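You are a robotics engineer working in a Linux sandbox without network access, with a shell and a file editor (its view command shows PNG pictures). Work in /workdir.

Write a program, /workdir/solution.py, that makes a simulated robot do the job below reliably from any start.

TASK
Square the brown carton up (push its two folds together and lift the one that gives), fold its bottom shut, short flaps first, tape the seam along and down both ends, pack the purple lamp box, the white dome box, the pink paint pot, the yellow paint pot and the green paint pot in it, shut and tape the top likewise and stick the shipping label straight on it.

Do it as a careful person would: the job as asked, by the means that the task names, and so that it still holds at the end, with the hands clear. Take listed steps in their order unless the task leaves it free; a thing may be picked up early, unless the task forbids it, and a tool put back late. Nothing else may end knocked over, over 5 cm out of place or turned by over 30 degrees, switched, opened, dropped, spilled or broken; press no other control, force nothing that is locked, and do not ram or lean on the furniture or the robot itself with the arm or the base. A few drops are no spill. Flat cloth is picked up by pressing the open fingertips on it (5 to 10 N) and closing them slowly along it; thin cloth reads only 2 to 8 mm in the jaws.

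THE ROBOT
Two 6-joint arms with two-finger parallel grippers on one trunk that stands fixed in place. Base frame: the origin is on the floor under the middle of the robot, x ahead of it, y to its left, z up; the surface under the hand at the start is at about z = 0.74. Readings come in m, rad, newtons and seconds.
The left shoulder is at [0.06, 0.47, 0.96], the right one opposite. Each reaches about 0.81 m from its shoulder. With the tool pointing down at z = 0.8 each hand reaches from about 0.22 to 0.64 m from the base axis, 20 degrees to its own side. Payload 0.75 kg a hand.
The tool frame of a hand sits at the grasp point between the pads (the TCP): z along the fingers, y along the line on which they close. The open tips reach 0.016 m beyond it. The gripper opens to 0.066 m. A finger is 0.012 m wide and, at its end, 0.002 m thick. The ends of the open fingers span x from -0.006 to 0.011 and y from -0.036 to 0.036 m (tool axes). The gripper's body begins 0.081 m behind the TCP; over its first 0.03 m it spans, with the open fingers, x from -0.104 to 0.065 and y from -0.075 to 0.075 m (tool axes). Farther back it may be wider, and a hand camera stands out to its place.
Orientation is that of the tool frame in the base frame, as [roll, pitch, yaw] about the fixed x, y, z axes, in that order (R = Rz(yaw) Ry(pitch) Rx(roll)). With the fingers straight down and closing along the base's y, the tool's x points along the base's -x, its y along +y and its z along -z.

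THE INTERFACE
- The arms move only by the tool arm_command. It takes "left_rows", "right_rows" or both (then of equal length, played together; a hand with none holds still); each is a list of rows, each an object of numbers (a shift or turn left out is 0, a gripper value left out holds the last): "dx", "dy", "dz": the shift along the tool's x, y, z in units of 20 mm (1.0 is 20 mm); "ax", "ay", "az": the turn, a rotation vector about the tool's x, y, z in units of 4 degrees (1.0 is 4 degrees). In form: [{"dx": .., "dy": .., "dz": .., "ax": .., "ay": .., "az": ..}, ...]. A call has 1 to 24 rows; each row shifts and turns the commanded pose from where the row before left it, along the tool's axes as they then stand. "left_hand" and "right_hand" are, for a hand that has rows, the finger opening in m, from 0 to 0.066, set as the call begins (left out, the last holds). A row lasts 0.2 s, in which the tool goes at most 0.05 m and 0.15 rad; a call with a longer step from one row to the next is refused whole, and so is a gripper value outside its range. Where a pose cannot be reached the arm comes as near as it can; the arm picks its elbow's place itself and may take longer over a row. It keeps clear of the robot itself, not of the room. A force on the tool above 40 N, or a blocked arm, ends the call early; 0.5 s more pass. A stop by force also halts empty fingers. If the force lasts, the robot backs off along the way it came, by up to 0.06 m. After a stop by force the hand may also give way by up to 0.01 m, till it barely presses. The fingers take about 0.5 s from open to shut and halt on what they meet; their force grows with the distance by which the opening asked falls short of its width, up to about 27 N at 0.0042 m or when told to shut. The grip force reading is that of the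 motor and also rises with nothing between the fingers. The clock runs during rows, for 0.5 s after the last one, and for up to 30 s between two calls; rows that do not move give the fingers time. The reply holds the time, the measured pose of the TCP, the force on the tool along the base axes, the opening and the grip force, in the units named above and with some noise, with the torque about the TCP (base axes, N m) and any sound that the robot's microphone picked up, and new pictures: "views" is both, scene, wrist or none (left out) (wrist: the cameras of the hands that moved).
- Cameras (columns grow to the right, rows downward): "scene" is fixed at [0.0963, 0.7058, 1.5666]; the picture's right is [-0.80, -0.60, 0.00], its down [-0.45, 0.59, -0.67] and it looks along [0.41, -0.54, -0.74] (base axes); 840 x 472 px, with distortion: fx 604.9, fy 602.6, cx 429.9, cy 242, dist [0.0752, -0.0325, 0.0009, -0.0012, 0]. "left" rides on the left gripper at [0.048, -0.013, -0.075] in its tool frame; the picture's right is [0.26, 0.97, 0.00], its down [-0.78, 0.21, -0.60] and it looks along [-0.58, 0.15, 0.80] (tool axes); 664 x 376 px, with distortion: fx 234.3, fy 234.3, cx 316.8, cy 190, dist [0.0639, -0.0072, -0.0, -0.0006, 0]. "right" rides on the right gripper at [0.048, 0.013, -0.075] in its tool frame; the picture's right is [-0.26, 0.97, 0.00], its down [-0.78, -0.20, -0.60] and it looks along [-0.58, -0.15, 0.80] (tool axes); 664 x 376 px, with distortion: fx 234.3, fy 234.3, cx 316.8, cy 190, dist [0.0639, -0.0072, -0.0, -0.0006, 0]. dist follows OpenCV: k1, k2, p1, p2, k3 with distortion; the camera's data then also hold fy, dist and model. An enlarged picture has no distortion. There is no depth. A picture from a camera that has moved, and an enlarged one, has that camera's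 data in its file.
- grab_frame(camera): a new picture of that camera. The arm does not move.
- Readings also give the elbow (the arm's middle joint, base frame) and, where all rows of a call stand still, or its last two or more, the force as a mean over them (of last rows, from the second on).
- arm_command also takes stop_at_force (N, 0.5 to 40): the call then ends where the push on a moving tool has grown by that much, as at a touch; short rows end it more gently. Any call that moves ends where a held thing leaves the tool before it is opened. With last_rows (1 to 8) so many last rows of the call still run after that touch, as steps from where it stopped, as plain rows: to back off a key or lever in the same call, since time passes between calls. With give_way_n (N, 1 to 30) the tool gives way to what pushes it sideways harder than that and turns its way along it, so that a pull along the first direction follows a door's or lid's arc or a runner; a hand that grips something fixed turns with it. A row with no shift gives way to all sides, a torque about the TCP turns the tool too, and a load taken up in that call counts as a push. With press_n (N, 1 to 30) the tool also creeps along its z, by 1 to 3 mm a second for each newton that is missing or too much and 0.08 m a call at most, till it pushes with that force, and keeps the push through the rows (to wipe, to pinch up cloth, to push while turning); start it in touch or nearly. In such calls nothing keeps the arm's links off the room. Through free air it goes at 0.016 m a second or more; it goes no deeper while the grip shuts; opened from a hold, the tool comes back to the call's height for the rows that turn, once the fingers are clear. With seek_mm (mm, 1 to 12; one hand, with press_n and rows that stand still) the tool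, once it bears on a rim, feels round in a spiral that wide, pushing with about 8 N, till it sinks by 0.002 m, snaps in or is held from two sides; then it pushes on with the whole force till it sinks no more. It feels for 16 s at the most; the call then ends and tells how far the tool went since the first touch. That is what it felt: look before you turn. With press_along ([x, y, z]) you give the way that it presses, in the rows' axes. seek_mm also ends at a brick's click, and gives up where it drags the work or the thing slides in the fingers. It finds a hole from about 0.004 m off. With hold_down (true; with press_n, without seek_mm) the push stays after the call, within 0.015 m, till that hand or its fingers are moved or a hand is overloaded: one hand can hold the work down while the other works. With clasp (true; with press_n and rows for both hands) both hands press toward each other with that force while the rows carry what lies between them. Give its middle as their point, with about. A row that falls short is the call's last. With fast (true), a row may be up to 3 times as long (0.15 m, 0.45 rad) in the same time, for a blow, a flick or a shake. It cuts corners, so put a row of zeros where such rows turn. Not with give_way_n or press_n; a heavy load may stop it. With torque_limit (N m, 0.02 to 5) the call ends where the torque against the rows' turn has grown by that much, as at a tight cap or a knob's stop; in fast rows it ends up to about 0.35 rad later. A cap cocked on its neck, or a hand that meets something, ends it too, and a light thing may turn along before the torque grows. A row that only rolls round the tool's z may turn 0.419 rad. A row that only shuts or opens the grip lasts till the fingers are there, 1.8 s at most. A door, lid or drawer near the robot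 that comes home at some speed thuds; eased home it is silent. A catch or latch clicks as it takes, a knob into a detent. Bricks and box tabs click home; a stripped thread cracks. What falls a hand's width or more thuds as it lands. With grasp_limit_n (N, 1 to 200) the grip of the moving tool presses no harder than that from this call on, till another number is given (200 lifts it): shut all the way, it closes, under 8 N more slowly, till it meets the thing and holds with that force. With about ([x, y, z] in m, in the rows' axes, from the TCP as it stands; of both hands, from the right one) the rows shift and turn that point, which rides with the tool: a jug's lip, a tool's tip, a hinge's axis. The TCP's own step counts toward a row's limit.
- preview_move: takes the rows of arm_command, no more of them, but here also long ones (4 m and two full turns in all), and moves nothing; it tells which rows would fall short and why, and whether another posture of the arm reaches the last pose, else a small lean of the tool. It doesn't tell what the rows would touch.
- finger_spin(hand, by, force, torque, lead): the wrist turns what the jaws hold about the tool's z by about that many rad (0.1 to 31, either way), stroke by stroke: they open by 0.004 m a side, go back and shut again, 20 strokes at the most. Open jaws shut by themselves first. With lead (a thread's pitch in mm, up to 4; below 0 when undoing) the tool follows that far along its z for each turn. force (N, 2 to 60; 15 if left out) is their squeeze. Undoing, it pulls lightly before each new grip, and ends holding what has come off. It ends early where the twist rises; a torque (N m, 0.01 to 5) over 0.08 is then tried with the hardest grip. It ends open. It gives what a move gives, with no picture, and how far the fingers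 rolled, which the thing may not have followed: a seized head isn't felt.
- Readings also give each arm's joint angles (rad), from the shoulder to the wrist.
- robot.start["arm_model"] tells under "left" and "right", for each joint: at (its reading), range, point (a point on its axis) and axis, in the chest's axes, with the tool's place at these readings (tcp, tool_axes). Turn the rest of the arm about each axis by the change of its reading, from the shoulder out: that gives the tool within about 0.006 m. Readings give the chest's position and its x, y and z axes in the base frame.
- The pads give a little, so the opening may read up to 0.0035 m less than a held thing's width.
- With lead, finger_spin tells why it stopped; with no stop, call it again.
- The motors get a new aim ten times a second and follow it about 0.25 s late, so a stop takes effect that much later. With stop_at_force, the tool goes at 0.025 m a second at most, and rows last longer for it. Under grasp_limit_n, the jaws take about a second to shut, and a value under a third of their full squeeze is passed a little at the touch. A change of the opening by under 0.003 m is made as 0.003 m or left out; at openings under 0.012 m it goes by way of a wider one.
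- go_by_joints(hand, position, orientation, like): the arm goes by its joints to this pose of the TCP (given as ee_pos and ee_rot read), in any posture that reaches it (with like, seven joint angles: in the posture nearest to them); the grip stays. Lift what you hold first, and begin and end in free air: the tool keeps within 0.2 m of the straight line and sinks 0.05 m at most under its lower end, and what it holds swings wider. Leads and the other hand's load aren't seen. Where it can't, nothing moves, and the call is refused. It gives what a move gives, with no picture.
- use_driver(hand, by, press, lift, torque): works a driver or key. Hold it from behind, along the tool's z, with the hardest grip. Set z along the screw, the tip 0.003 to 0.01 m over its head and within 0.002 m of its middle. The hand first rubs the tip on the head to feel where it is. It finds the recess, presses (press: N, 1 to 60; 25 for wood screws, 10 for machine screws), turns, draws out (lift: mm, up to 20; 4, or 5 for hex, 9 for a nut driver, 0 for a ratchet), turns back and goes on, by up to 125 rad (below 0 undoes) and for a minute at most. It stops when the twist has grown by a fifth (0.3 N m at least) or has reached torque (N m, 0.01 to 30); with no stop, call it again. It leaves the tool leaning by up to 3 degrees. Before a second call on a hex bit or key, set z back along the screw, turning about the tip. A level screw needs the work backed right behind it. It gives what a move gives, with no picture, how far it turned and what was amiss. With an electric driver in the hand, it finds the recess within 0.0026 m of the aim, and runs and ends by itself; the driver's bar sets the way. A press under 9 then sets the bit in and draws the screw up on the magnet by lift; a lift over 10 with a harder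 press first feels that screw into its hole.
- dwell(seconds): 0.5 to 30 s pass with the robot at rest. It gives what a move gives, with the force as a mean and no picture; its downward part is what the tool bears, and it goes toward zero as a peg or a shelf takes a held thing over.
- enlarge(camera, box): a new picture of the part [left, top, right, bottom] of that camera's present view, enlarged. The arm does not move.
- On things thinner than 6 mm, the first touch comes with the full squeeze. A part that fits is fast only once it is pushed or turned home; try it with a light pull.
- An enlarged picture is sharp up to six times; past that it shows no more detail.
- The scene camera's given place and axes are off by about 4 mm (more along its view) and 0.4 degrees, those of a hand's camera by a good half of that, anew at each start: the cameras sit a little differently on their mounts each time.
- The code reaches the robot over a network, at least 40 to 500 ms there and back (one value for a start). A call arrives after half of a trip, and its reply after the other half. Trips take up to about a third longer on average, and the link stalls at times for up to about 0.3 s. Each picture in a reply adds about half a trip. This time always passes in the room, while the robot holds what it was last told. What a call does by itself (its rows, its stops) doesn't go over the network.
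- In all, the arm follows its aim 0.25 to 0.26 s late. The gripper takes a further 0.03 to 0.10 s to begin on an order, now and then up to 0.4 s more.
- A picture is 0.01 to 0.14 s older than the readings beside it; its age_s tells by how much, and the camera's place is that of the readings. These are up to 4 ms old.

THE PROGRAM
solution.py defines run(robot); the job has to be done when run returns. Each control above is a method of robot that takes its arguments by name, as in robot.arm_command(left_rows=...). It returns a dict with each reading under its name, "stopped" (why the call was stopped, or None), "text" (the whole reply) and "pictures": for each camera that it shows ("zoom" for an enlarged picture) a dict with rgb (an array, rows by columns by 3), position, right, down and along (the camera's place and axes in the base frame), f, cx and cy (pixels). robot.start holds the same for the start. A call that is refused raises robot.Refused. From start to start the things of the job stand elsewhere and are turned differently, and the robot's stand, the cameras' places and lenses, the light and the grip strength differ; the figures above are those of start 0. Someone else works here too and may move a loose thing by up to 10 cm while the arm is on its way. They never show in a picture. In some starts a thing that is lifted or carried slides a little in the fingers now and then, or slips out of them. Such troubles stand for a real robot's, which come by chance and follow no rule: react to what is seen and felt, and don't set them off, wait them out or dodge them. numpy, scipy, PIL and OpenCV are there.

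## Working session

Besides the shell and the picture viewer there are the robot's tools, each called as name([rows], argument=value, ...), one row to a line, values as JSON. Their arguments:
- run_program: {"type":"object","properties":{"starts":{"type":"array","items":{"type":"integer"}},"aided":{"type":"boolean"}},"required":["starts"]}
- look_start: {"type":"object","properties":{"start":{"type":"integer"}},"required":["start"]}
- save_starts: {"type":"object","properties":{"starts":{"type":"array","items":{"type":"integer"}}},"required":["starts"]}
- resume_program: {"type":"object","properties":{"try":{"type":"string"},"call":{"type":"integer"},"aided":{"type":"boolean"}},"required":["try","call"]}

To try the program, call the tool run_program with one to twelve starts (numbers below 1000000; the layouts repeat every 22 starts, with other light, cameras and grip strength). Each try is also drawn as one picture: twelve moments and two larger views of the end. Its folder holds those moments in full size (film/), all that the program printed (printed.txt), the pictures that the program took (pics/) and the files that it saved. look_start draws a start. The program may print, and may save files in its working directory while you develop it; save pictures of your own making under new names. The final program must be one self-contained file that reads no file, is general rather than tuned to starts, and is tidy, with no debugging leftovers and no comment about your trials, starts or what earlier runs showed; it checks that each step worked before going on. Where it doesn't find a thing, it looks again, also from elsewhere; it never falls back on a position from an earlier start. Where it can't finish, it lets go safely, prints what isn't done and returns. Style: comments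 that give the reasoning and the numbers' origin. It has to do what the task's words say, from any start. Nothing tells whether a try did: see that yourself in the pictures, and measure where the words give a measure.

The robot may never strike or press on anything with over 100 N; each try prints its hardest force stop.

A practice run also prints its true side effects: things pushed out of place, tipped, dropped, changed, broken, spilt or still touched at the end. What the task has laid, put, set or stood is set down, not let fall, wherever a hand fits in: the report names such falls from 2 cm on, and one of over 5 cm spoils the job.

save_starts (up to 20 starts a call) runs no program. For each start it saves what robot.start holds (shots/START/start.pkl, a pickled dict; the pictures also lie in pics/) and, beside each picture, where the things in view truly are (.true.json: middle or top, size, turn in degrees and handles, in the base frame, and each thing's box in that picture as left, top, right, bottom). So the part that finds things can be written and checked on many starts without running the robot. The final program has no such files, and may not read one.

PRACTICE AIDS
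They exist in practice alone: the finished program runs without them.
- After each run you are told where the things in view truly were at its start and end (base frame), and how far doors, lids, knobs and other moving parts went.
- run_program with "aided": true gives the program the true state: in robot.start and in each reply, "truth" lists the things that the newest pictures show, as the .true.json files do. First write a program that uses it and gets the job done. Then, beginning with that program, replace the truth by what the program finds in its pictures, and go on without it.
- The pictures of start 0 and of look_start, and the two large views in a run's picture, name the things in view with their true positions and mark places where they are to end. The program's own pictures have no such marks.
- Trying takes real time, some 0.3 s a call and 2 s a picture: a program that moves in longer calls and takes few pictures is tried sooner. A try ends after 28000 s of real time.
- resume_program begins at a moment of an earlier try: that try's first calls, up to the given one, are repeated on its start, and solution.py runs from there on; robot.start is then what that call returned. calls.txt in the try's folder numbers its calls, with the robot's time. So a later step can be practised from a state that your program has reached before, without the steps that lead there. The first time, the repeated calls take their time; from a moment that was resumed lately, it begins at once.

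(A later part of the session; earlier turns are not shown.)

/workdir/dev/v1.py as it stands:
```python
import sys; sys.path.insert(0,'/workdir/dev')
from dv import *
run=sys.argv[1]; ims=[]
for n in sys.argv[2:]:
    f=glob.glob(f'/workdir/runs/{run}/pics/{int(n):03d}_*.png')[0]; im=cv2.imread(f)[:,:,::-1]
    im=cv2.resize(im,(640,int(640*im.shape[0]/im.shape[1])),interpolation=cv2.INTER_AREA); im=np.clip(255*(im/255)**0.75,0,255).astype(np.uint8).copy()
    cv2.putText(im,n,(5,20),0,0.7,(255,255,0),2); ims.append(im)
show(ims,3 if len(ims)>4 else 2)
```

View /workdir/runs/105_start105/film.png

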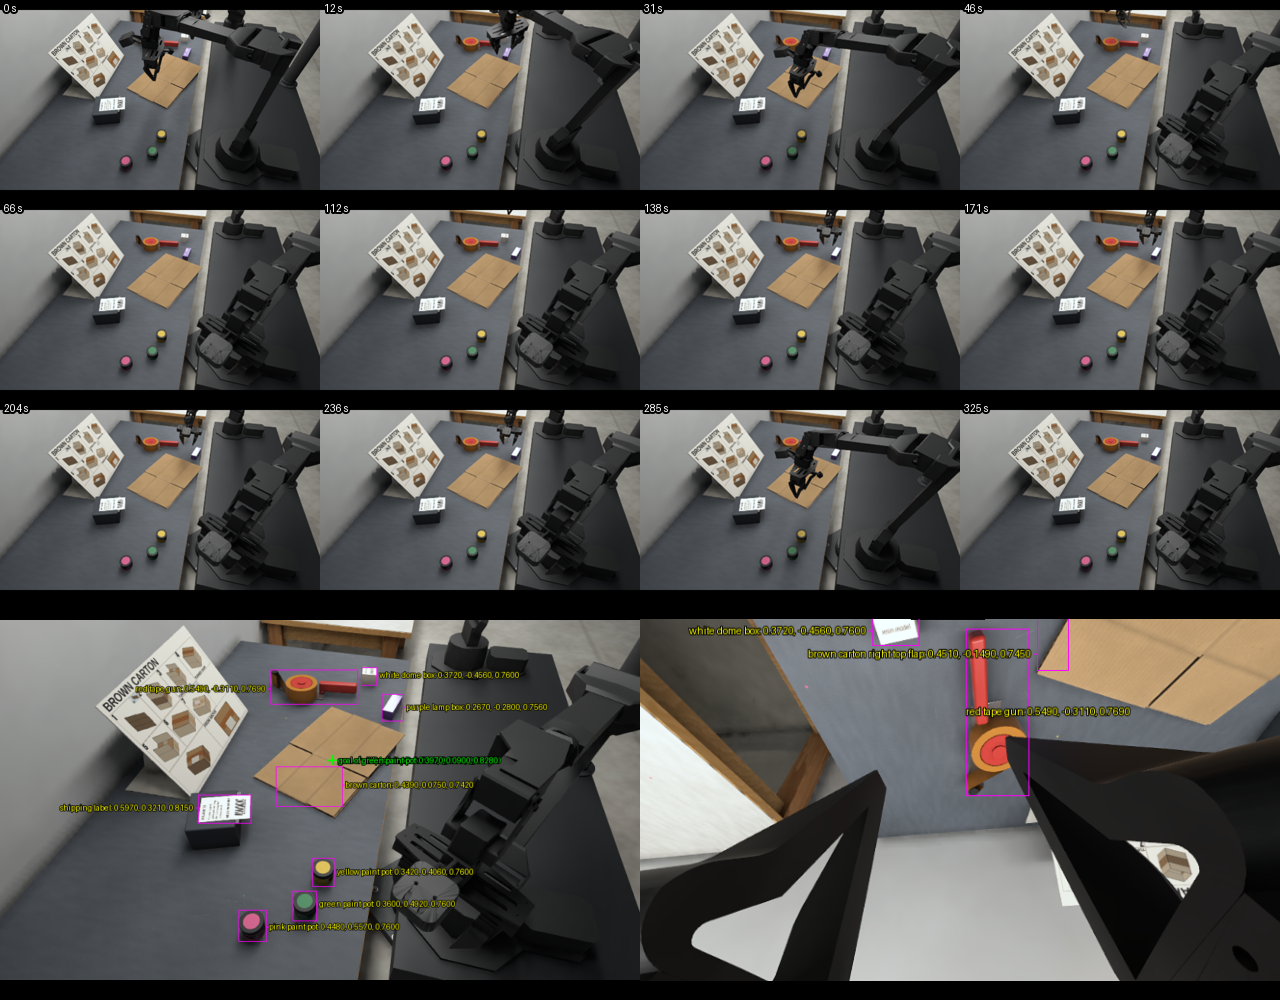

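```bash
cd /workdir; cat src/f_see.py src/g_cell.py
```

```text
# ---------------------------------------------------------- finding things
# A thing is known by the colour and the outline of its top. Sizes (mm) are measured on pictures.

SIZES = {"lamp": (105, 36, 32), "dome": (52, 52, 40), "pink": (46, 46, 40), "yellow": (46, 46, 40),
         "green": (46, 46, 40), "label": (76, 114, 0)}
POTS = ("pink", "yellow", "green")
ITEMS = ("lamp", "dome", *POTS)
HEIGHTS = {"gun": 0.029, "label": 0.075, **{name: SIZES[name][2] / 2000 for name in ITEMS}}
SYMMETRY = {"lamp": 180, "dome": 90, "pink": 5, "yellow": 5, "green": 5, "label": 180, "gun": 360}
# Hue (degrees), how far it may be off, and the least saturation. The other things are white.
COLOURS = {"pink": (-23, 14, 0.3), "yellow": (48, 9, 0.42), "green": (136, 25, 0.24), "lamp": (270, 22, 0.16), "gun": (2, 9, 0.25)}


def rectangle(x, y, top, drop):
    """An outline as rows of point, outward direction and the depth of the side below it."""
    rows = []
    for out in (X, Y, -X, -Y):
        along = np.cross(Z, out)
        half = vec(np.ptp(x), np.ptp(y), 0) / 2000
        length = abs(along @ half) - 0.004
        for t in np.linspace(-length, length, int(length / 0.004) + 3):
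            rows.append(np.r_[vec(np.mean(x), np.mean(y), top) / 1000 + out * half + along * t, out, drop / 1000])
    return np.array(rows)


def circle(x, y, top, radius, angles=np.arange(0, 360, 15)):
    out = turn(Z, angles) @ X
    return np.c_[(vec(x, y, top) + out * radius) / 1000, out, np.zeros(len(out))]


OUTLINES = {name: rectangle((-a / 2, a / 2), (-b / 2, b / 2), c / 2, c) for name, (a, b, c) in SIZES.items()}
OUTLINES.update({pot: circle(0, 0, 20, 16.5) for pot in POTS})
OUTLINES["gun"] = np.r_[rectangle((-153, -23.5), (-28.5, -6), 16, 42), circle(35, 9.3, 26, 35.5)]
ANCHORS = {"gun": vec(-0.088, -0.017, 0)}        # the gun's coloured patch is its handle


def likeness(view, name):
    """A picture that steps up by about 1 from the surroundings to a thing's colour."""
    rgb = cv2.GaussianBlur(view.rgb.astype(np.float32) / 255, (0, 0), 0.7)
    if name not in COLOURS:
        return np.log(np.maximum(rgb.min(2), 0.2)) / 0.4
    hue, spread, least = COLOURS[name]
    h, s, v = cv2.split(cv2.cvtColor(rgb, cv2.COLOR_RGB2HSV))
    near = (spread - np.abs((h - hue + 180) % 360 - 180)) / 4
    return 1.5 * np.clip(np.min([near + 0.5, (s - least) / 0.16 + 0.5, (v - 0.18) / 0.1], axis=0), 0, 1)


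def patches(view, name, image, height):
    """The middles of the patches in a picture that could be this thing, with its middle at that height."""
    top, found = height + OUTLINES[name][0, 2], []
    area = 0.003 if name == "gun" else np.prod(np.ptp(OUTLINES[name][:, :2], axis=0))
    for level in [0.7] if name in COLOURS else np.log([0.8, 0.62, 0.48]) / 0.4:
        mask = cv2.morphologyEx((image > level).astype(np.uint8), cv2.MORPH_OPEN, np.ones((2, 2)))
        for contour in cv2.findContours(mask, cv2.RETR_EXTERNAL, cv2.CHAIN_APPROX_SIMPLE)[0]:
            hull = cv2.convexHull(contour)[:, 0]
            if len(hull) > 3 and (view.rays(hull)[:, 2] < -0.1).all():
                (x, y), sides, _ = cv2.minAreaRect(view.at_height(hull, top)[:, :2].astype(np.float32))
                if (0.3 < np.prod(sides) / area < (8 if name in POTS else 4) and 0.19 < x < 0.8 and abs(y) < 0.8
                        and all(np.hypot(x - p[0], y - p[1]) > 0.01 for p in found)):
                    found.append(vec(x, y, height))
    return found


def contrast(view, images, outline, poses, width):
    """For each pose, how much of the outline has a likeness just within it and not just without."""
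    points, out = poses[:, None](outline[:, :3]), apply(poses.R[:, None], outline[:, 3:6])
    # A side that faces the camera may have the colour too, so there the thing ends at the side's foot.
    faced = ((view.pose.p - points) * out).sum(-1) > 0
    inner, outer = (view.project(p.reshape(-1, 3)) for p in (
        points - out * width, points + out * width - Z * (faced * outline[:, 6])[..., None]))
    steps = np.max([view.sample(image, inner) - view.sample(image, outer) for image in images], axis=0).reshape(faced.shape)
    # A fifth of the outline may be off the picture at no loss.
    return np.nansum(np.tanh(steps), axis=1) / np.maximum(np.isfinite(steps).sum(1), 0.8 * len(outline))


def fit_thing(view, images, name, middle):
    """The pose near this middle at which the thing's outline fits best, and how well (0 to 1)."""
    outline, anchor = OUTLINES[name], ANCHORS.get(name, np.zeros(3))
    pixel = np.linalg.norm(middle - view.pose.p) / view.focal[0]
    yaw, yaws = 0.0, np.arange(0, SYMMETRY[name], 6.0) if name not in POTS else np.zeros(1)
    for step in (0.005, 0.002, 0.001, 0.0005):
        dx, dy, turns = grid(np.arange(-3, 4) * step, np.arange(-3, 4) * step, yaw + yaws)
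        poses = Pose(middle + np.c_[dx, dy, 0 * dx], turn(Z, turns))
        best = contrast(view, images, outline, poses * Pose(-anchor), max(step, pixel)).argmax()
        middle, yaw, yaws = poses.p[best], turns[best], np.arange(-3, 4) * step * 300 * (len(yaws) > 1)
    if name == "label":
        yaw = yaw % 180 - 180         # its free end, along its -y, is the one toward the robot
    pose = Pose(middle, turn(Z, yaw)) * Pose(-anchor)
    return contrast(view, images, outline, pose[None], max(0.002, 1.5 * pixel))[0], pose


def find_thing(name, views, last=None, may_lie=False):
    """The thing's pose from the view that shows it best, or None. It is likelier to be near its last pose."""
    best, height = (0.5, None), last.p[2] if last and not tipped(last) else TABLE + HEIGHTS[name]
    for view in views:
        image = likeness(view, name)
        fits = [fit_thing(view, [image], name, middle) for middle in patches(view, name, image, height)]
        if last:
            fits.append(fit_thing(view, [image], name, last(ANCHORS.get(name, np.zeros(3)))))
        if last and name in COLOURS and max(fit for fit, _ in fits) < 0.75:
            # Glare bleaches a glossy top, so where the thing was, white may stand in for its colour.
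            fit, pose = fit_thing(view, [image, likeness(view, "white")], name, last(ANCHORS.get(name, np.zeros(3))))
            fits.append((fit - 0.15, pose))
        for fit, pose in fits:
            # A patch of table between dark things may fit a white thing by 0.7, so away from its place that is not enough.
            gap = last.gap(pose)[0] if last else 0
            best = max(best, (fit - gap - 0.2 * (gap > 0.03 and name not in COLOURS), pose), key=lambda found: found[0])
    # From near by, the top of a pot that stands fits by 0.9.
    lying = may_lie and name in POTS and best[0] < 0.7 and find_tipped_pot(name, views, last)
    if lying:
        return lying
    if last and best[1]:
        alike = best[1] * Pose(R=turn(Z, np.arange(0, 360, SYMMETRY[name])))
        return alike[np.argmax(alike.R[:, :, 0] @ last.R[:, 0])]
    return best[1]


def pot_surface():
    """Points 4 mm apart all over a pot, the outward direction at each, and which may be coloured and which black."""
    rows = [circle(0, 0, z, 22.5, np.arange(0, 360, 10)) for z in range(-18, 19, 4)]
    for end, radius in zip(*grid([-1, 1], range(2, 23, 4))):
        rows.append(circle(0, 0, 20 * end, radius, np.linspace(0, 360, int(1.6 * radius), endpoint=False)))
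        rows[-1][:, 3:6] = Z * end
    points, out = np.concatenate(rows)[:, :3], np.concatenate(rows)[:, 3:6]
    # The lid is black but for a disc on its top, and so is a label on part of the side.
    coloured = (points[:, 2] < 0.009) | (np.hypot(*points.T[:2]) < 0.0165)
    return points, out, coloured, ~coloured | (out[:, 2] == 0)


def tipped(pose):
    return pose.R[2, 2] < 0.7


def find_tipped_pot(name, views, last):
    """The pose of a pot that lies on its side not far from its last place, or None if it does not."""
    points, out, coloured, black = pot_surface()
    images = [likeness(view, name) for view in views]
    spots = [(spot, view, image) for view, image in zip(views, images) for spot in patches(view, name, image, TABLE + 0.005)]
    if not spots:
        return None
    spot, view, image = min(spots, key=lambda found: np.linalg.norm(found[0] - last.p) + 0.02 * (not found[1].inside(
        found[1].project(found[0]), 40).all()))
    shade = view.rgb.max(2).astype(np.float32)
    dark = np.clip(3 - 5 * shade / np.nanmedian(view.sample(shade, view.project(spot + circle(0, 0, 0, 55)[:, :3]))), -1, 1)

    def fit(height, R, yaws):
        """How much of its visible surface has the right colour at best, as a share of its outline's 1900 square mm."""
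        middle, yaw = vec(*spot[:2], TABLE + height), 0.0
        for step in (0.01, 0.004, 0.001):
            dx, dy, turns = grid(np.arange(-3, 4) * step, np.arange(-3, 4) * step, yaw + yaws)
            poses = Pose(middle + np.c_[dx, dy, 0 * dx], turn(Z, turns) @ R)
            uv = view.project(poses[:, None](points).reshape(-1, 3)).reshape(len(dx), -1, 2)
            right = np.maximum(np.where(coloured, np.minimum(view.sample(image, uv) / 0.6 - 1, 1), -1),
                               np.where(black, view.sample(dark, uv) * np.where(coloured, 0.5, 0.8), -1))
            fits = np.nansum(right * np.maximum(apply(poses.R[:, None], out) @ unit(view.pose.p - middle), 0), 1) * 16 / 1900
            best = fits.argmax()
            middle, yaw, yaws = poses.p[best], turns[best], np.arange(-3, 4) * step * 500 * (len(yaws) > 1)
        return fits[best], poses[best]
    (standing, _), (lying, pose) = fit(0.02, np.eye(3), np.zeros(1)), fit(0.023, turn(Y, 90), np.arange(0, 360, 20))
    log("tipped?", name, round(standing, 2), round(lying, 2), pose.p)
    return pose if lying > max(0.5, standing + 0.1) else None


def find_notice(views):
    """The foot of the instruction sheet at the back of the table: white, 420 mm wide, leaning back by 15 degrees."""
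    foot = np.array([(0, y, 0, -1, 0, 0, 0) for y in np.linspace(-0.205, 0.205, 30)])
    sides = np.array([(0.26 * up, k * 0.21, 0.97 * up, 0, k, 0, 0) for k in (-1, 1) for up in np.linspace(0.01, 0.12, 8)])
    x, y, yaw = grid(np.arange(0.55, 0.95, 0.005), np.arange(-0.2, 0.21, 0.04), np.arange(-20, 21, 2))
    poses, images = Pose(np.c_[x, y, 0 * x + TABLE], turn(Z, yaw)), [[likeness(view, "white")] for view in views]
    fits = np.max([contrast(view, image, foot, poses, 0.005) for view, image in zip(views, images)], axis=0)
    if fits.max() < 0.5:
        return None
    # The foot gives the line that it stands on, and the sides its place along that line.
    poses = poses[fits.argmax()] * Pose(np.outer(np.arange(-0.2, 0.2, 0.004), Y))
    return poses[np.argmax(sum(contrast(view, image, np.r_[foot, sides, sides], poses, 0.008) for view, image in zip(views, images)))]


# ------------------------------------------------------- finding the carton

class Silhouette:
    """A view's card-coloured pixels, redrawn as a small picture without distortion round a point."""
    SIZE, FIELD = 256, 0.3            # pixels, and metres to either side of that point

    def __init__(self, view, middle, backdrop, covers, things):
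        """backdrop is a view of the same camera with the carton painted out.

        covers are boxes that may hide card, and things are boxes that may also look like it."""
        self.eye = Pose(view.pose.p, axes_zy(middle - view.pose.p, -Z))
        self.focal = self.SIZE / 2 * np.linalg.norm(middle - view.pose.p) / self.FIELD
        (brown, lit), (behind, _) = self.redraw(view), self.redraw(backdrop)
        # Card has to be browner than what lies behind it, which may be a brownish floor.
        least = np.clip(behind + 0.08, 0.2, 0.45)
        self.card = np.clip((brown - least) / (0.55 - least), 0, 1)
        front = [slab for slab in covers + things if np.linalg.norm(slab.pose.p - self.eye.p) < np.linalg.norm(middle - self.eye.p) + 0.15]
        hidden, alike = (cv2.dilate(mask, np.ones((5, 5))) for mask in (
            self.draw(front), np.maximum(self.draw(things), np.clip((behind - 0.35) / 0.1, 0, 1))))
        # Brown proves nothing in front of wood or tape; its lack proves nothing in deep shade or behind something.
        self.proof = self.card * (1 - alike)
        self.known = self.proof + (1 - self.card) * cv2.erode(lit, np.ones((3, 3))) * (1 - hidden)

    def redraw(self, view):
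        """How brown each pixel is, up to what surely is card, and how well lit."""
        row, column = grid(*[(np.arange(self.SIZE) - self.SIZE / 2) / self.focal] * 2)
        uv = view.project(self.eye(np.c_[column, row, 0 * row + 1])).reshape(self.SIZE, self.SIZE, 2).astype(np.float32)
        layers = np.dstack([brownness(view.rgb).clip(0.15, 0.55), (view.rgb.max(2) / 20 - 1).clip(0, 1)]).astype(np.float32)
        return cv2.split(cv2.remap(cv2.GaussianBlur(layers, (0, 0), 0.4 * view.focal[0] / self.focal), uv, None, cv2.INTER_LINEAR))

    def draw(self, slabs, scale=1.0, fine=3):
        picture = np.zeros((self.SIZE * fine,) * 2, np.uint8)
        for corners in self.eye.inv()(np.array([slab.corners() for slab in slabs]).reshape(-1, 8, 3)):
            if corners[:, 2].min() > 0.02:
                uv = (corners[:, :2] / corners[:, 2:] * self.focal * scale + self.SIZE / 2 + 0.5) * fine - 0.5
                cv2.fillConvexPoly(picture, cv2.convexHull(np.rint(uv * 16).astype(np.int32)), 255, cv2.LINE_8, 4)
        return cv2.resize(picture, (self.SIZE,) * 2, interpolation=cv2.INTER_AREA).astype(np.float32) / 255

    def misfit(self, slabs, scale, blur):
        difference = cv2.GaussianBlur((self.draw(slabs, scale) * self.known - self.proof).astype(np.float32), (0, 0), blur)
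        return difference[::int(blur), ::int(blur)].ravel() * int(blur)

    def disagreement(self, carton):
        """The area where the carton is drawn on no card, or card is left over beside it, as a share of its own."""
        drawn = self.draw(carton.slabs())
        near = cv2.dilate(drawn, np.ones((21, 21))) * self.known
        return ((np.abs(drawn - self.card) > 0.6) * near).sum() / ((drawn * np.maximum(self.known, 0.4)).sum() + 1)


def fit_carton(carton, silhouette):
    """Slide, turn and shear the carton, and swing its upper flaps, till it covers just the card in the picture."""
    def varied(x):
        pose = carton.pose.turned(Z, x[2], carton.middle.p).shifted((x[0] / 1000, x[1] / 1000, 0))
        return Carton(pose, x[3] if carton.opened > FLAT else carton.opened, carton.flaps).folded(dict(zip(free, x[5:])))

    def misfit(x, blur):
        # The camera's distance may be 2 % off, so the drawing's scale is left free too.
        return silhouette.misfit(varied(x).slabs(), 1 + x[4] / 100, blur)

    free = [(wall, carton.end_up) for wall in WALLS if carton.stands and carton.flaps[wall, carton.end_up] != 90]
    # There is a weak pull toward what is expected; a tube that is taped or has been stood up is square within 2 degrees.
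    opened, firm = (89.5, 2.5) if carton.shut or (carton.stands and abs(carton.opened - 90) < 10) else (carton.opened, 0.1)
< truncated lines 242-317 >
...ning / 2 + 0.002) * np.abs(R[..., 1] @ push)
    return tip_at(point - corner[..., None] * push, R)


def lookouts(hand):
    """Postures from which a hand's camera sees its side of the table."""
    side = vec(1, -SENSE[hand], 1)
    return [postures(hand, viewing(hand, p * side, target * side, roll))[0]
            for p, target, roll in (((0.36, 0.36, 1.0), (0.5, 0.38, TABLE), 0), ((0.42, 0.3, 1.02), (0.47, 0.5, TABLE), -70))]


# The fingers take the gun's handle as near the roll as they fit, to keep the lever of its weight short.
GUN_PINCH = vec(-0.033, -0.017, -0.007)
GUN_GRIP = tip_at(GUN_PINCH, DOWN @ turn(Z, 180))


class Cell(Rig):
    """The robot with what it knows of the things round it."""

    def __init__(self, robot):
        super().__init__(robot)
        self.blank()

    def blank(self):
        self.things = {}
        self.packed = {}              # the things in and on the carton, in the frame of its deck
        self.carton = None
        self.room = list(ROOM)
        self.gun_held = GUN_GRIP.inv()
        self.gun_home = None
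        self.strip_laid = False       # whether the present taping has got as far as the cut
        self.leeway = 0.0             # how much of the model's margin is given up, once no way is found with it
        self.glimpses = {}            # where the scene camera last showed each thing
        self.overlooked = None        # a thing that a hand's camera missed, though it was where it should be
        self.tries = 0                # how often the present step has failed
        self.fallen = set()           # things that have slipped out of a hand
        self.taken = None             # the pose of the thing last picked up, and the postures above and on it

    def contents(self):
        return [slab for name, pose in self.packed.items() for slab in placed(self.carton.deck * pose, PARTS[name])]

    def obstacles(self, hand, without=(), other_arm=True):
        slabs = self.room + [slab for name, pose in self.things.items() if name not in without for slab in placed(pose, PARTS[name])]
        if "contents" not in without:
            slabs = slabs + self.contents()
        if self.carton and "carton" not in without:
            slabs = slabs + [slab for slab in self.carton.slabs() if slab.name not in without]
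        if other_arm:
            other = self.left if hand == "right" else self.right
            slabs = slabs + self.sweep(other.hand, other.q, max(other.width, 0.02), other.load)
        return slabs

    @staticmethod
    def sweep(hand, q, opening, load=()):
        """The boxes that an arm fills at these postures."""
        shape = Shape.arm(hand, q, opening, load)
        return [Slab(Pose(p, R), half) for ps, Rs in zip(shape.p, shape.R) for p, R, half in zip(ps, Rs, shape.half)]

    def gaps(self, hand, slabs, opening, load=None, tips=0):
        """A function that tells how near an arm comes to these boxes, or to itself, at postures."""
        fixed, load = Shape.of(slabs), self.arms[hand].load if load is None else load

        def least(q):
            shape = Shape.arm(hand, q, opening, load, tips)
            return np.minimum(shape.gaps(fixed, 0.04) + self.leeway, self_gaps(shape))
        return least

    def go(self, hand, q, opening=None, speed=0.2, spin=38, without=()):
        """Take an arm to a posture by a clear way."""
        arm = self.arms[hand]
        arm.trim = np.zeros(6)
        clear = self.gaps(hand, self.obstacles(hand, without), max(self.opening(hand), opening or 0))

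        def gaps(q):
            """The gun has to stay on edge, so tipping it by more than 25 degrees counts as coming close."""
            return np.minimum(clear(q), 0.067 - 0.1 * np.abs(forward(hand, q).R[:, 2, 2])) if arm.carried == "gun" else clear(q)
        for tries_left in (2, 1, 0):
            try:
                return self.travel(hand, route(arm, q, gaps, plain=tries_left == 2), speed=speed, spin=spin, widths={hand: opening})
            except NoWay:
                log("REFUSED", hand, arm.q, q)
                if not tries_left:
                    raise

    def resting(self, hand):
        """A raised posture in which the arm hides least of the table from the scene camera."""
        eye = self.scene.given.p
        table = np.stack(grid(np.arange(0.28, 0.66, 0.06), np.arange(-0.56, 0.57, 0.07), [TABLE]), -1)
        station = np.stack(grid(np.arange(0.24, 0.61, 0.06), np.arange(-0.18, 0.19, 0.06), [0.8, 1.0]), -1)

        def cost(q):
            slabs = self.sweep(hand, q, OPEN)
            hidden = np.any([slab.crossed(eye, np.r_[table, station], 0.01) for slab in slabs], axis=0)
            return hidden.sum() - 8 * q[0] - 5 * q[1] + 1000 * (min(slab.distance(eye[None])[0] for slab in slabs) < 0.12)
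        return min((vec(waist, lean, 1.5 - lean, 0, 1.4, 0) for waist in np.arange(-1.4, 0.3, 0.2) for lean in (-0.3, -0.55, -0.8)), key=cost)

    def park(self, hand, opening=None):
        if np.abs(self.arms[hand].q - self.rests[hand]).max() > 0.2:
            self.go(hand, self.rests[hand], opening)

    def look_from(self, hand, q):
        return self.view(hand, self.move(**{hand: q}, speed=0.2, hold=1, views="wrist")["pictures"][hand])

    def table_views(self):
        return [self.look("scene", block((220, 750), sorted((k * -40, k * 680)), (740, 800)).corners()) for k in (1, -1)]

    def survey(self):
        """Calibrate the arms on the flat carton and find everything on the table."""
        self.rests = {hand: self.resting(hand) for hand in HANDS}
        for hand in HANDS:
            self.jump(hand, self.arms[hand].q - [0, 0.02, 0, 0, 0, 0])
        for _ in range(3):
            self.move(self.rests["left"], self.rests["right"], speed=0.2)
            whole = self.look("scene")
            place = find_flat_carton(whole)
            if place is None:
                self.rests = {hand: q - [0.3, 0, 0, 0, 0, 0] for hand, q in self.rests.items()}
                continue
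            middle = vec(*place[:2], TABLE + 0.01)
            views = [self.look("scene", Slab(Pose(middle), (0.2, 0.27, 0)).corners())]
            sides = [whole] + self.table_views()
            for hand in HANDS:
                views += [self.look_from(hand, q) for q in calibration_postures(self.arms[hand], middle)]
                sides += [self.look_from(hand, q) for q in lookouts(hand)]
                self.move(**{hand: self.rests[hand]}, speed=0.2)
            reads = {hand: arm.q - arm.offset for hand, arm in self.arms.items()}
            calibration = Calibration(self, views, place)
            shares = calibration.fit((45, 30, 18, 10, 5, 3))
            calibration.views = views = views + sides
            calibration.use(calibration.x)
            found = {name: find_thing(name, views[::-1]) for name in OUTLINES}
            for name in (*POTS, "dome", "label"):
                if found[name]:
                    fits = [(view, *fit_thing(view, [likeness(view, name)], name, found[name].p)) for view in views
                            if view.inside(view.project(found[name].p), 10).all()]
                    top = Z * OUTLINES[name][0, 2]
                    calibration.tie(found[name].p[2] + top[2], [(view, pose.p + top) for view, fit, pose in fits if fit > 0.78])
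            log("ties", [len(seen) for _, seen in calibration.sightings], calibration.disagreement().std(), np.round(shares, 2))
            calibration.fit((3, 3))
            log("ties", calibration.disagreement().std(), np.round(calibration.x * calibration.SPREAD, 4))
            self.carton = calibration.use(calibration.x)
            for hand, arm in self.arms.items():
                arm.q = reads[hand] + arm.offset
            self.views = views
            # All views agree on the carton unless it was moved meanwhile.
            if shares.min() > 0.25:
                break
        else:
            raise Trouble("the flat carton was not found")
        self.things = {"notice": notice for notice in [find_notice(sides)] if notice}
        for name in OUTLINES:
            self.things[name] = find_thing(name, sides) or find_thing(name, views) or self.search(name)
        self.things["feeder"] = self.things["label"]
        self.bound_table()
        self.paint_out(whole)

    def paint_out(self, view):
        """Keep a view of the room without the flat carton and the resting arms, to know what else in it is brown."""
        size = view.rgb.shape[:2]
        spots = view.at_height(np.argwhere(np.ones(size))[:, ::-1], TABLE)
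        covers = [slab for hand in HANDS for slab in self.sweep(hand, self.rests[hand], OPEN)]
        covers.append(block((-220, 220), (0, 10), (-150, 150), self.carton.middle))
        hidden = np.any([slab.crossed(view.pose.p, spots) for slab in covers], axis=0).reshape(*size, 1)
        # What they hide is grey on the clear part of the table's top; anywhere else it may well be wood.
        top = block((1000 * self.edge + 40, 640), (-600, 600), (730, 750)).distance(spots).reshape(*size, 1) == 0
        view.rgb = np.where(hidden, np.where(top, 99, (170, 130, 85)), view.rgb).astype(np.uint8)
        self.backdrop = view

    def bound_table(self):
        """The table reaches about as far toward the robot as the things on it; the carton may hang over a little."""
        feet = [slab for name in (*ITEMS, "feeder") for slab in placed(self.things[name], PARTS[name])]
        self.edge = min([slab.corners()[:, 0].min() for slab in feet] + [slab.corners()[:, 0].min() + 0.015 for slab in self.carton.slabs()])

    def silhouette(self):
        view = self.look("scene", Slab(Pose(self.carton.middle.p), (0.26, 0.32, 0.14)).corners())
        arms = [slab for hand in HANDS for slab in self.sweep(hand, self.joints(hand), self.opening(hand), self.arms[hand].load)]
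        warm, others = ([slab for name in names if name in self.things for slab in placed(self.things[name], PARTS[name])]
                        for names in (("gun", "pink", "yellow"), ("lamp", "dome", "green", "feeder")))
        self.last_view = view
        return Silhouette(view, self.carton.middle.p, self.backdrop, arms + self.contents() + others, warm)

    def see_carton(self):
        """Measure the carton anew, with the angles of its long upper flaps once it stands."""
        silhouette = self.silhouette()
        fits = [fit_carton(self.carton, silhouette)]
        # A good fit leaves 0.5 to 3 % in dispute.
        if silhouette.disagreement(fits[0]) > 0.035:
            fits += [fit_carton(guess, silhouette) for guess in seek_carton(self.carton, silhouette)]
        # Upright and on its side it has much the same outline, but it does not tip unless it has slipped from a hand.
        carton = min(fits, key=lambda fit: silhouette.disagreement(fit) + 0.02 * (fit is not fits[0])
                     + 0.05 * (fit.stands != self.carton.stands and "carton" not in self.fallen))
        if FLAT != carton.opened < (15 if self.carton.opened == FLAT else 4.5):
            carton = fit_carton(Carton(carton.pose), silhouette)
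        self.saw(self.last_view, silhouette, carton)
        if silhouette.disagreement(carton) > 0.09:
            # It may be partly out of the picture, so the next one is taken round where it seems to be.
            self.carton.pose = self.carton.pose.shifted((carton.middle.p - self.carton.middle.p) * [1, 1, 0])
            raise Trouble("the carton is not as it should be")
        self.carton = carton

    def confirm_carton(self):
        """Make sure, just before touching it, that the carton is still where the hands were sent."""
        silhouette = self.silhouette()
        seen = fit_carton(self.carton, silhouette)
        distance, angle = self.carton.middle.gap(seen.middle)
        before, after = map(silhouette.disagreement, (self.carton, seen))
        self.saw(self.last_view, silhouette, seen)
        # A difference that comes again and again is one between the views, with and without the arms in them.
        shifted = distance > 0.008 + 0.002 * self.tries or angle > 3 + self.tries
        # The arms hide much, so a shift counts only if it explains the picture better, as one of 15 mm does by 0.03.
        if before > 0.2 or (shifted and before - after > 0.02):
            self.carton = seen
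            raise Trouble("the carton was moved")

    def search(self, name, last=None):
        """Look for a thing from everywhere."""
        for hand in HANDS:
            self.park(hand)
        found = find_thing(name, self.table_views(), last)
        for hand in HANDS[::-1] if last and last.p[1] < 0 else HANDS:
            for q in lookouts(hand):
                if not found:
                    self.go(hand, q)
                    found = find_thing(name, [self.look(hand)], last, may_lie=bool(last))
            self.park(hand)
        if not found:
            raise Trouble(f"the {name} was not found")
        return found

    def see_thing(self, name, hand, in_jaws=False):
        """Measure a thing anew with the camera of the hand that is taking it. Returns its shift."""
        last = self.things[name]
        seen = find_thing(name, [self.look(hand)], last, may_lie=not in_jaws)
        self.saw_thing(name, seen)
        if not seen and (in_jaws or name == self.overlooked):       # the fingers may hide it
            self.overlooked = None
            return Pose()
        self.things[name] = seen or self.search(name, last)
        distance, angle = last.gap(self.things[name])
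        self.overlooked = name if not seen and distance < 0.01 else None
        if not seen or distance > 0.01 or angle > 8:
            raise Trouble(f"the {name} was moved")
        return seen * last.inv()

    def look_round(self):
        """With the hands out of the way, see where the carton and the loose things are by now."""
        for hand in HANDS:
            self.park(hand)
        self.see_carton()
        views = self.table_views()
        for name in OUTLINES:
            if name in self.things and not tipped(self.things[name]):
                last = self.things[name]
                seen = find_thing(name, views, last)
                self.saw_round(name, seen)
                # What this camera has shown before is no news; a hand's camera may have seen better since.
                if seen and min(pose.gap(seen)[0] for pose in (last, self.glimpses.get(name, last))) > 0.007:
                    self.things[name] = seen
                self.glimpses[name] = seen or last
        self.things["feeder"] = self.things.get("label", self.things["feeder"])

    def settle(self, hand):
        """Take out what the joints still lack of their aim."""
        arm = self.arms[hand]
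        for _ in range(3):
            if self.at(hand).gap(arm.aim)[0] < 0.0015:
                break
            arm.trim = np.clip(arm.trim + 0.9 * (arm.q - self.joints(hand)), -0.03, 0.03)
            self.play({hand: [arm.q] * 2})
```

```bash
cd /workdir; python dev/v1.py 105_start105 39 42 45 48 50 64 66 69 72; sed -n '/^def seek_carton/,$p' src/f_see.py | head -60; sed -n 1,50p src/g_cell.py
```

```text
def seek_carton(carton, silhouette):
    """Guesses for a carton that is not as it was left: tipped a quarter turn, swung, sheared and slid."""
    guesses, score = [], (2 * silhouette.card - 1) * silhouette.known
    for tip, yaw, opened in zip(*grid([0, -90, 90], np.arange(-60, 61, 20), [SQUARE] if carton.shut else [FLAT, 20, 45, 70, 90, 110])):
        guess = Carton(Pose(R=turn(Z, yaw) @ carton.pose.R @ turn(X, tip)), opened, carton.flaps)
        if not carton.shut and max(guess.pose.R[2, 1], -guess.pose.R[2, 2]) < 0.7:
            continue                  # an open tube looks the same either way up
        lowest = min(slab.corners()[:, 2].min() for slab in guess.slabs())
        guess.pose = guess.pose.shifted((carton.middle.p - guess.middle.p) * [1, 1, 0] + Z * (TABLE - lowest))
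        match = cv2.matchTemplate(np.pad(score, 56), silhouette.draw(guess.slabs()), cv2.TM_CCORR)
        row, column = np.array(np.unravel_index(match.argmax(), match.shape)) - 56
        ray = silhouette.eye.R @ vec(column, row, silhouette.focal)
        spot = silhouette.eye.p + ray * (carton.middle.p - silhouette.eye.p)[2] / ray[2]
        guess.pose = guess.pose.shifted(spot - carton.middle.p)
        guesses.append((match.max(), guess))
    return [guess for _, guess in sorted(guesses, key=lambda found: -found[0])[:6]]


# ------------------------------------------------------------ the work cell

CAMERA = vec(0.048, 0, -0.075)    # where a hand's camera sits, in the tool's frame

GUN = [block((-153, -22), (-29, -6), (-22, 18)), block((-17, 91), (-28, 46), (-29, 29)),
       block((0, 74), (-45, 63), (-29, 29)), block((-40, 95), (-47, 20), (-29, -25)),
       block((80, 122), (-56, 20), (-29, 27)), block((116, 152), (-66, -27), (-29, 27))]
ROLLER = vec(0.140, -0.054, 0)    # its radius is 12 mm
PARTS = {name: [Slab(Pose(), np.array(size) / 2000)] for name, size in SIZES.items()}
PARTS["gun"] = GUN
PARTS["feeder"] = [block((-60, 60), (-33, 85), (-75, -1))]       # in the frame of its label
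PARTS["notice"] = [block((0, 100), (-215, 215), (0, 300), Pose(R=turn(Y, 15)))]
PARTS.update({pot: [Slab(Pose(R=turn(Z, a)), (0.023, 0.0095, 0.02)) for a in (0, 45, 90, 135)] for pot in POTS})


def placed(pose, slabs):
    return [Slab(pose * slab.pose, slab.half, slab.name) for slab in slabs]


def leanings(most=60, step=10, spin=15):
    """Tool axes that lean up to `most` degrees any way from straight down, at any roll."""
    a, b, roll = grid(np.arange(-most, most + 1, step), np.arange(-most, most + 1, step), np.arange(0, 360, spin))
    near = np.hypot(a, b) <= most
    return from_rotvec(np.radians(np.c_[a, b, 0 * a][near])) @ turn(Z, roll[near]) @ DOWN


def tip_at(point, R):
    return Pose(point - R @ TIP, R)


def touching(point, push, R, opening=0.0):
    """The tool's pose when the foremost corner of its fingertips just touches a face."""
    corner = 0.0055 * np.abs(R[..., 0] @ push) + (opening / 2 + 0.002) * np.abs(R[..., 1] @ push)
    return tip_at(point - corner[..., None] * push, R)


def lookouts(hand):
    """Postures from which a hand's camera sees its side of the table."""
    side = vec(1, -SENSE[hand], 1)
    return [postures(hand, viewing(hand, p * side, target * side, roll))[0]
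            for p, target, roll in (((0.36, 0.36, 1.0), (0.5, 0.38, TABLE), 0), ((0.42, 0.3, 1.02), (0.47, 0.5, TABLE), -70))]


# The fingers take the gun's handle as near the roll as they fit, to keep the lever of its weight short.
GUN_PINCH = vec(-0.033, -0.017, -0.007)
GUN_GRIP = tip_at(GUN_PINCH, DOWN @ turn(Z, 180))
```

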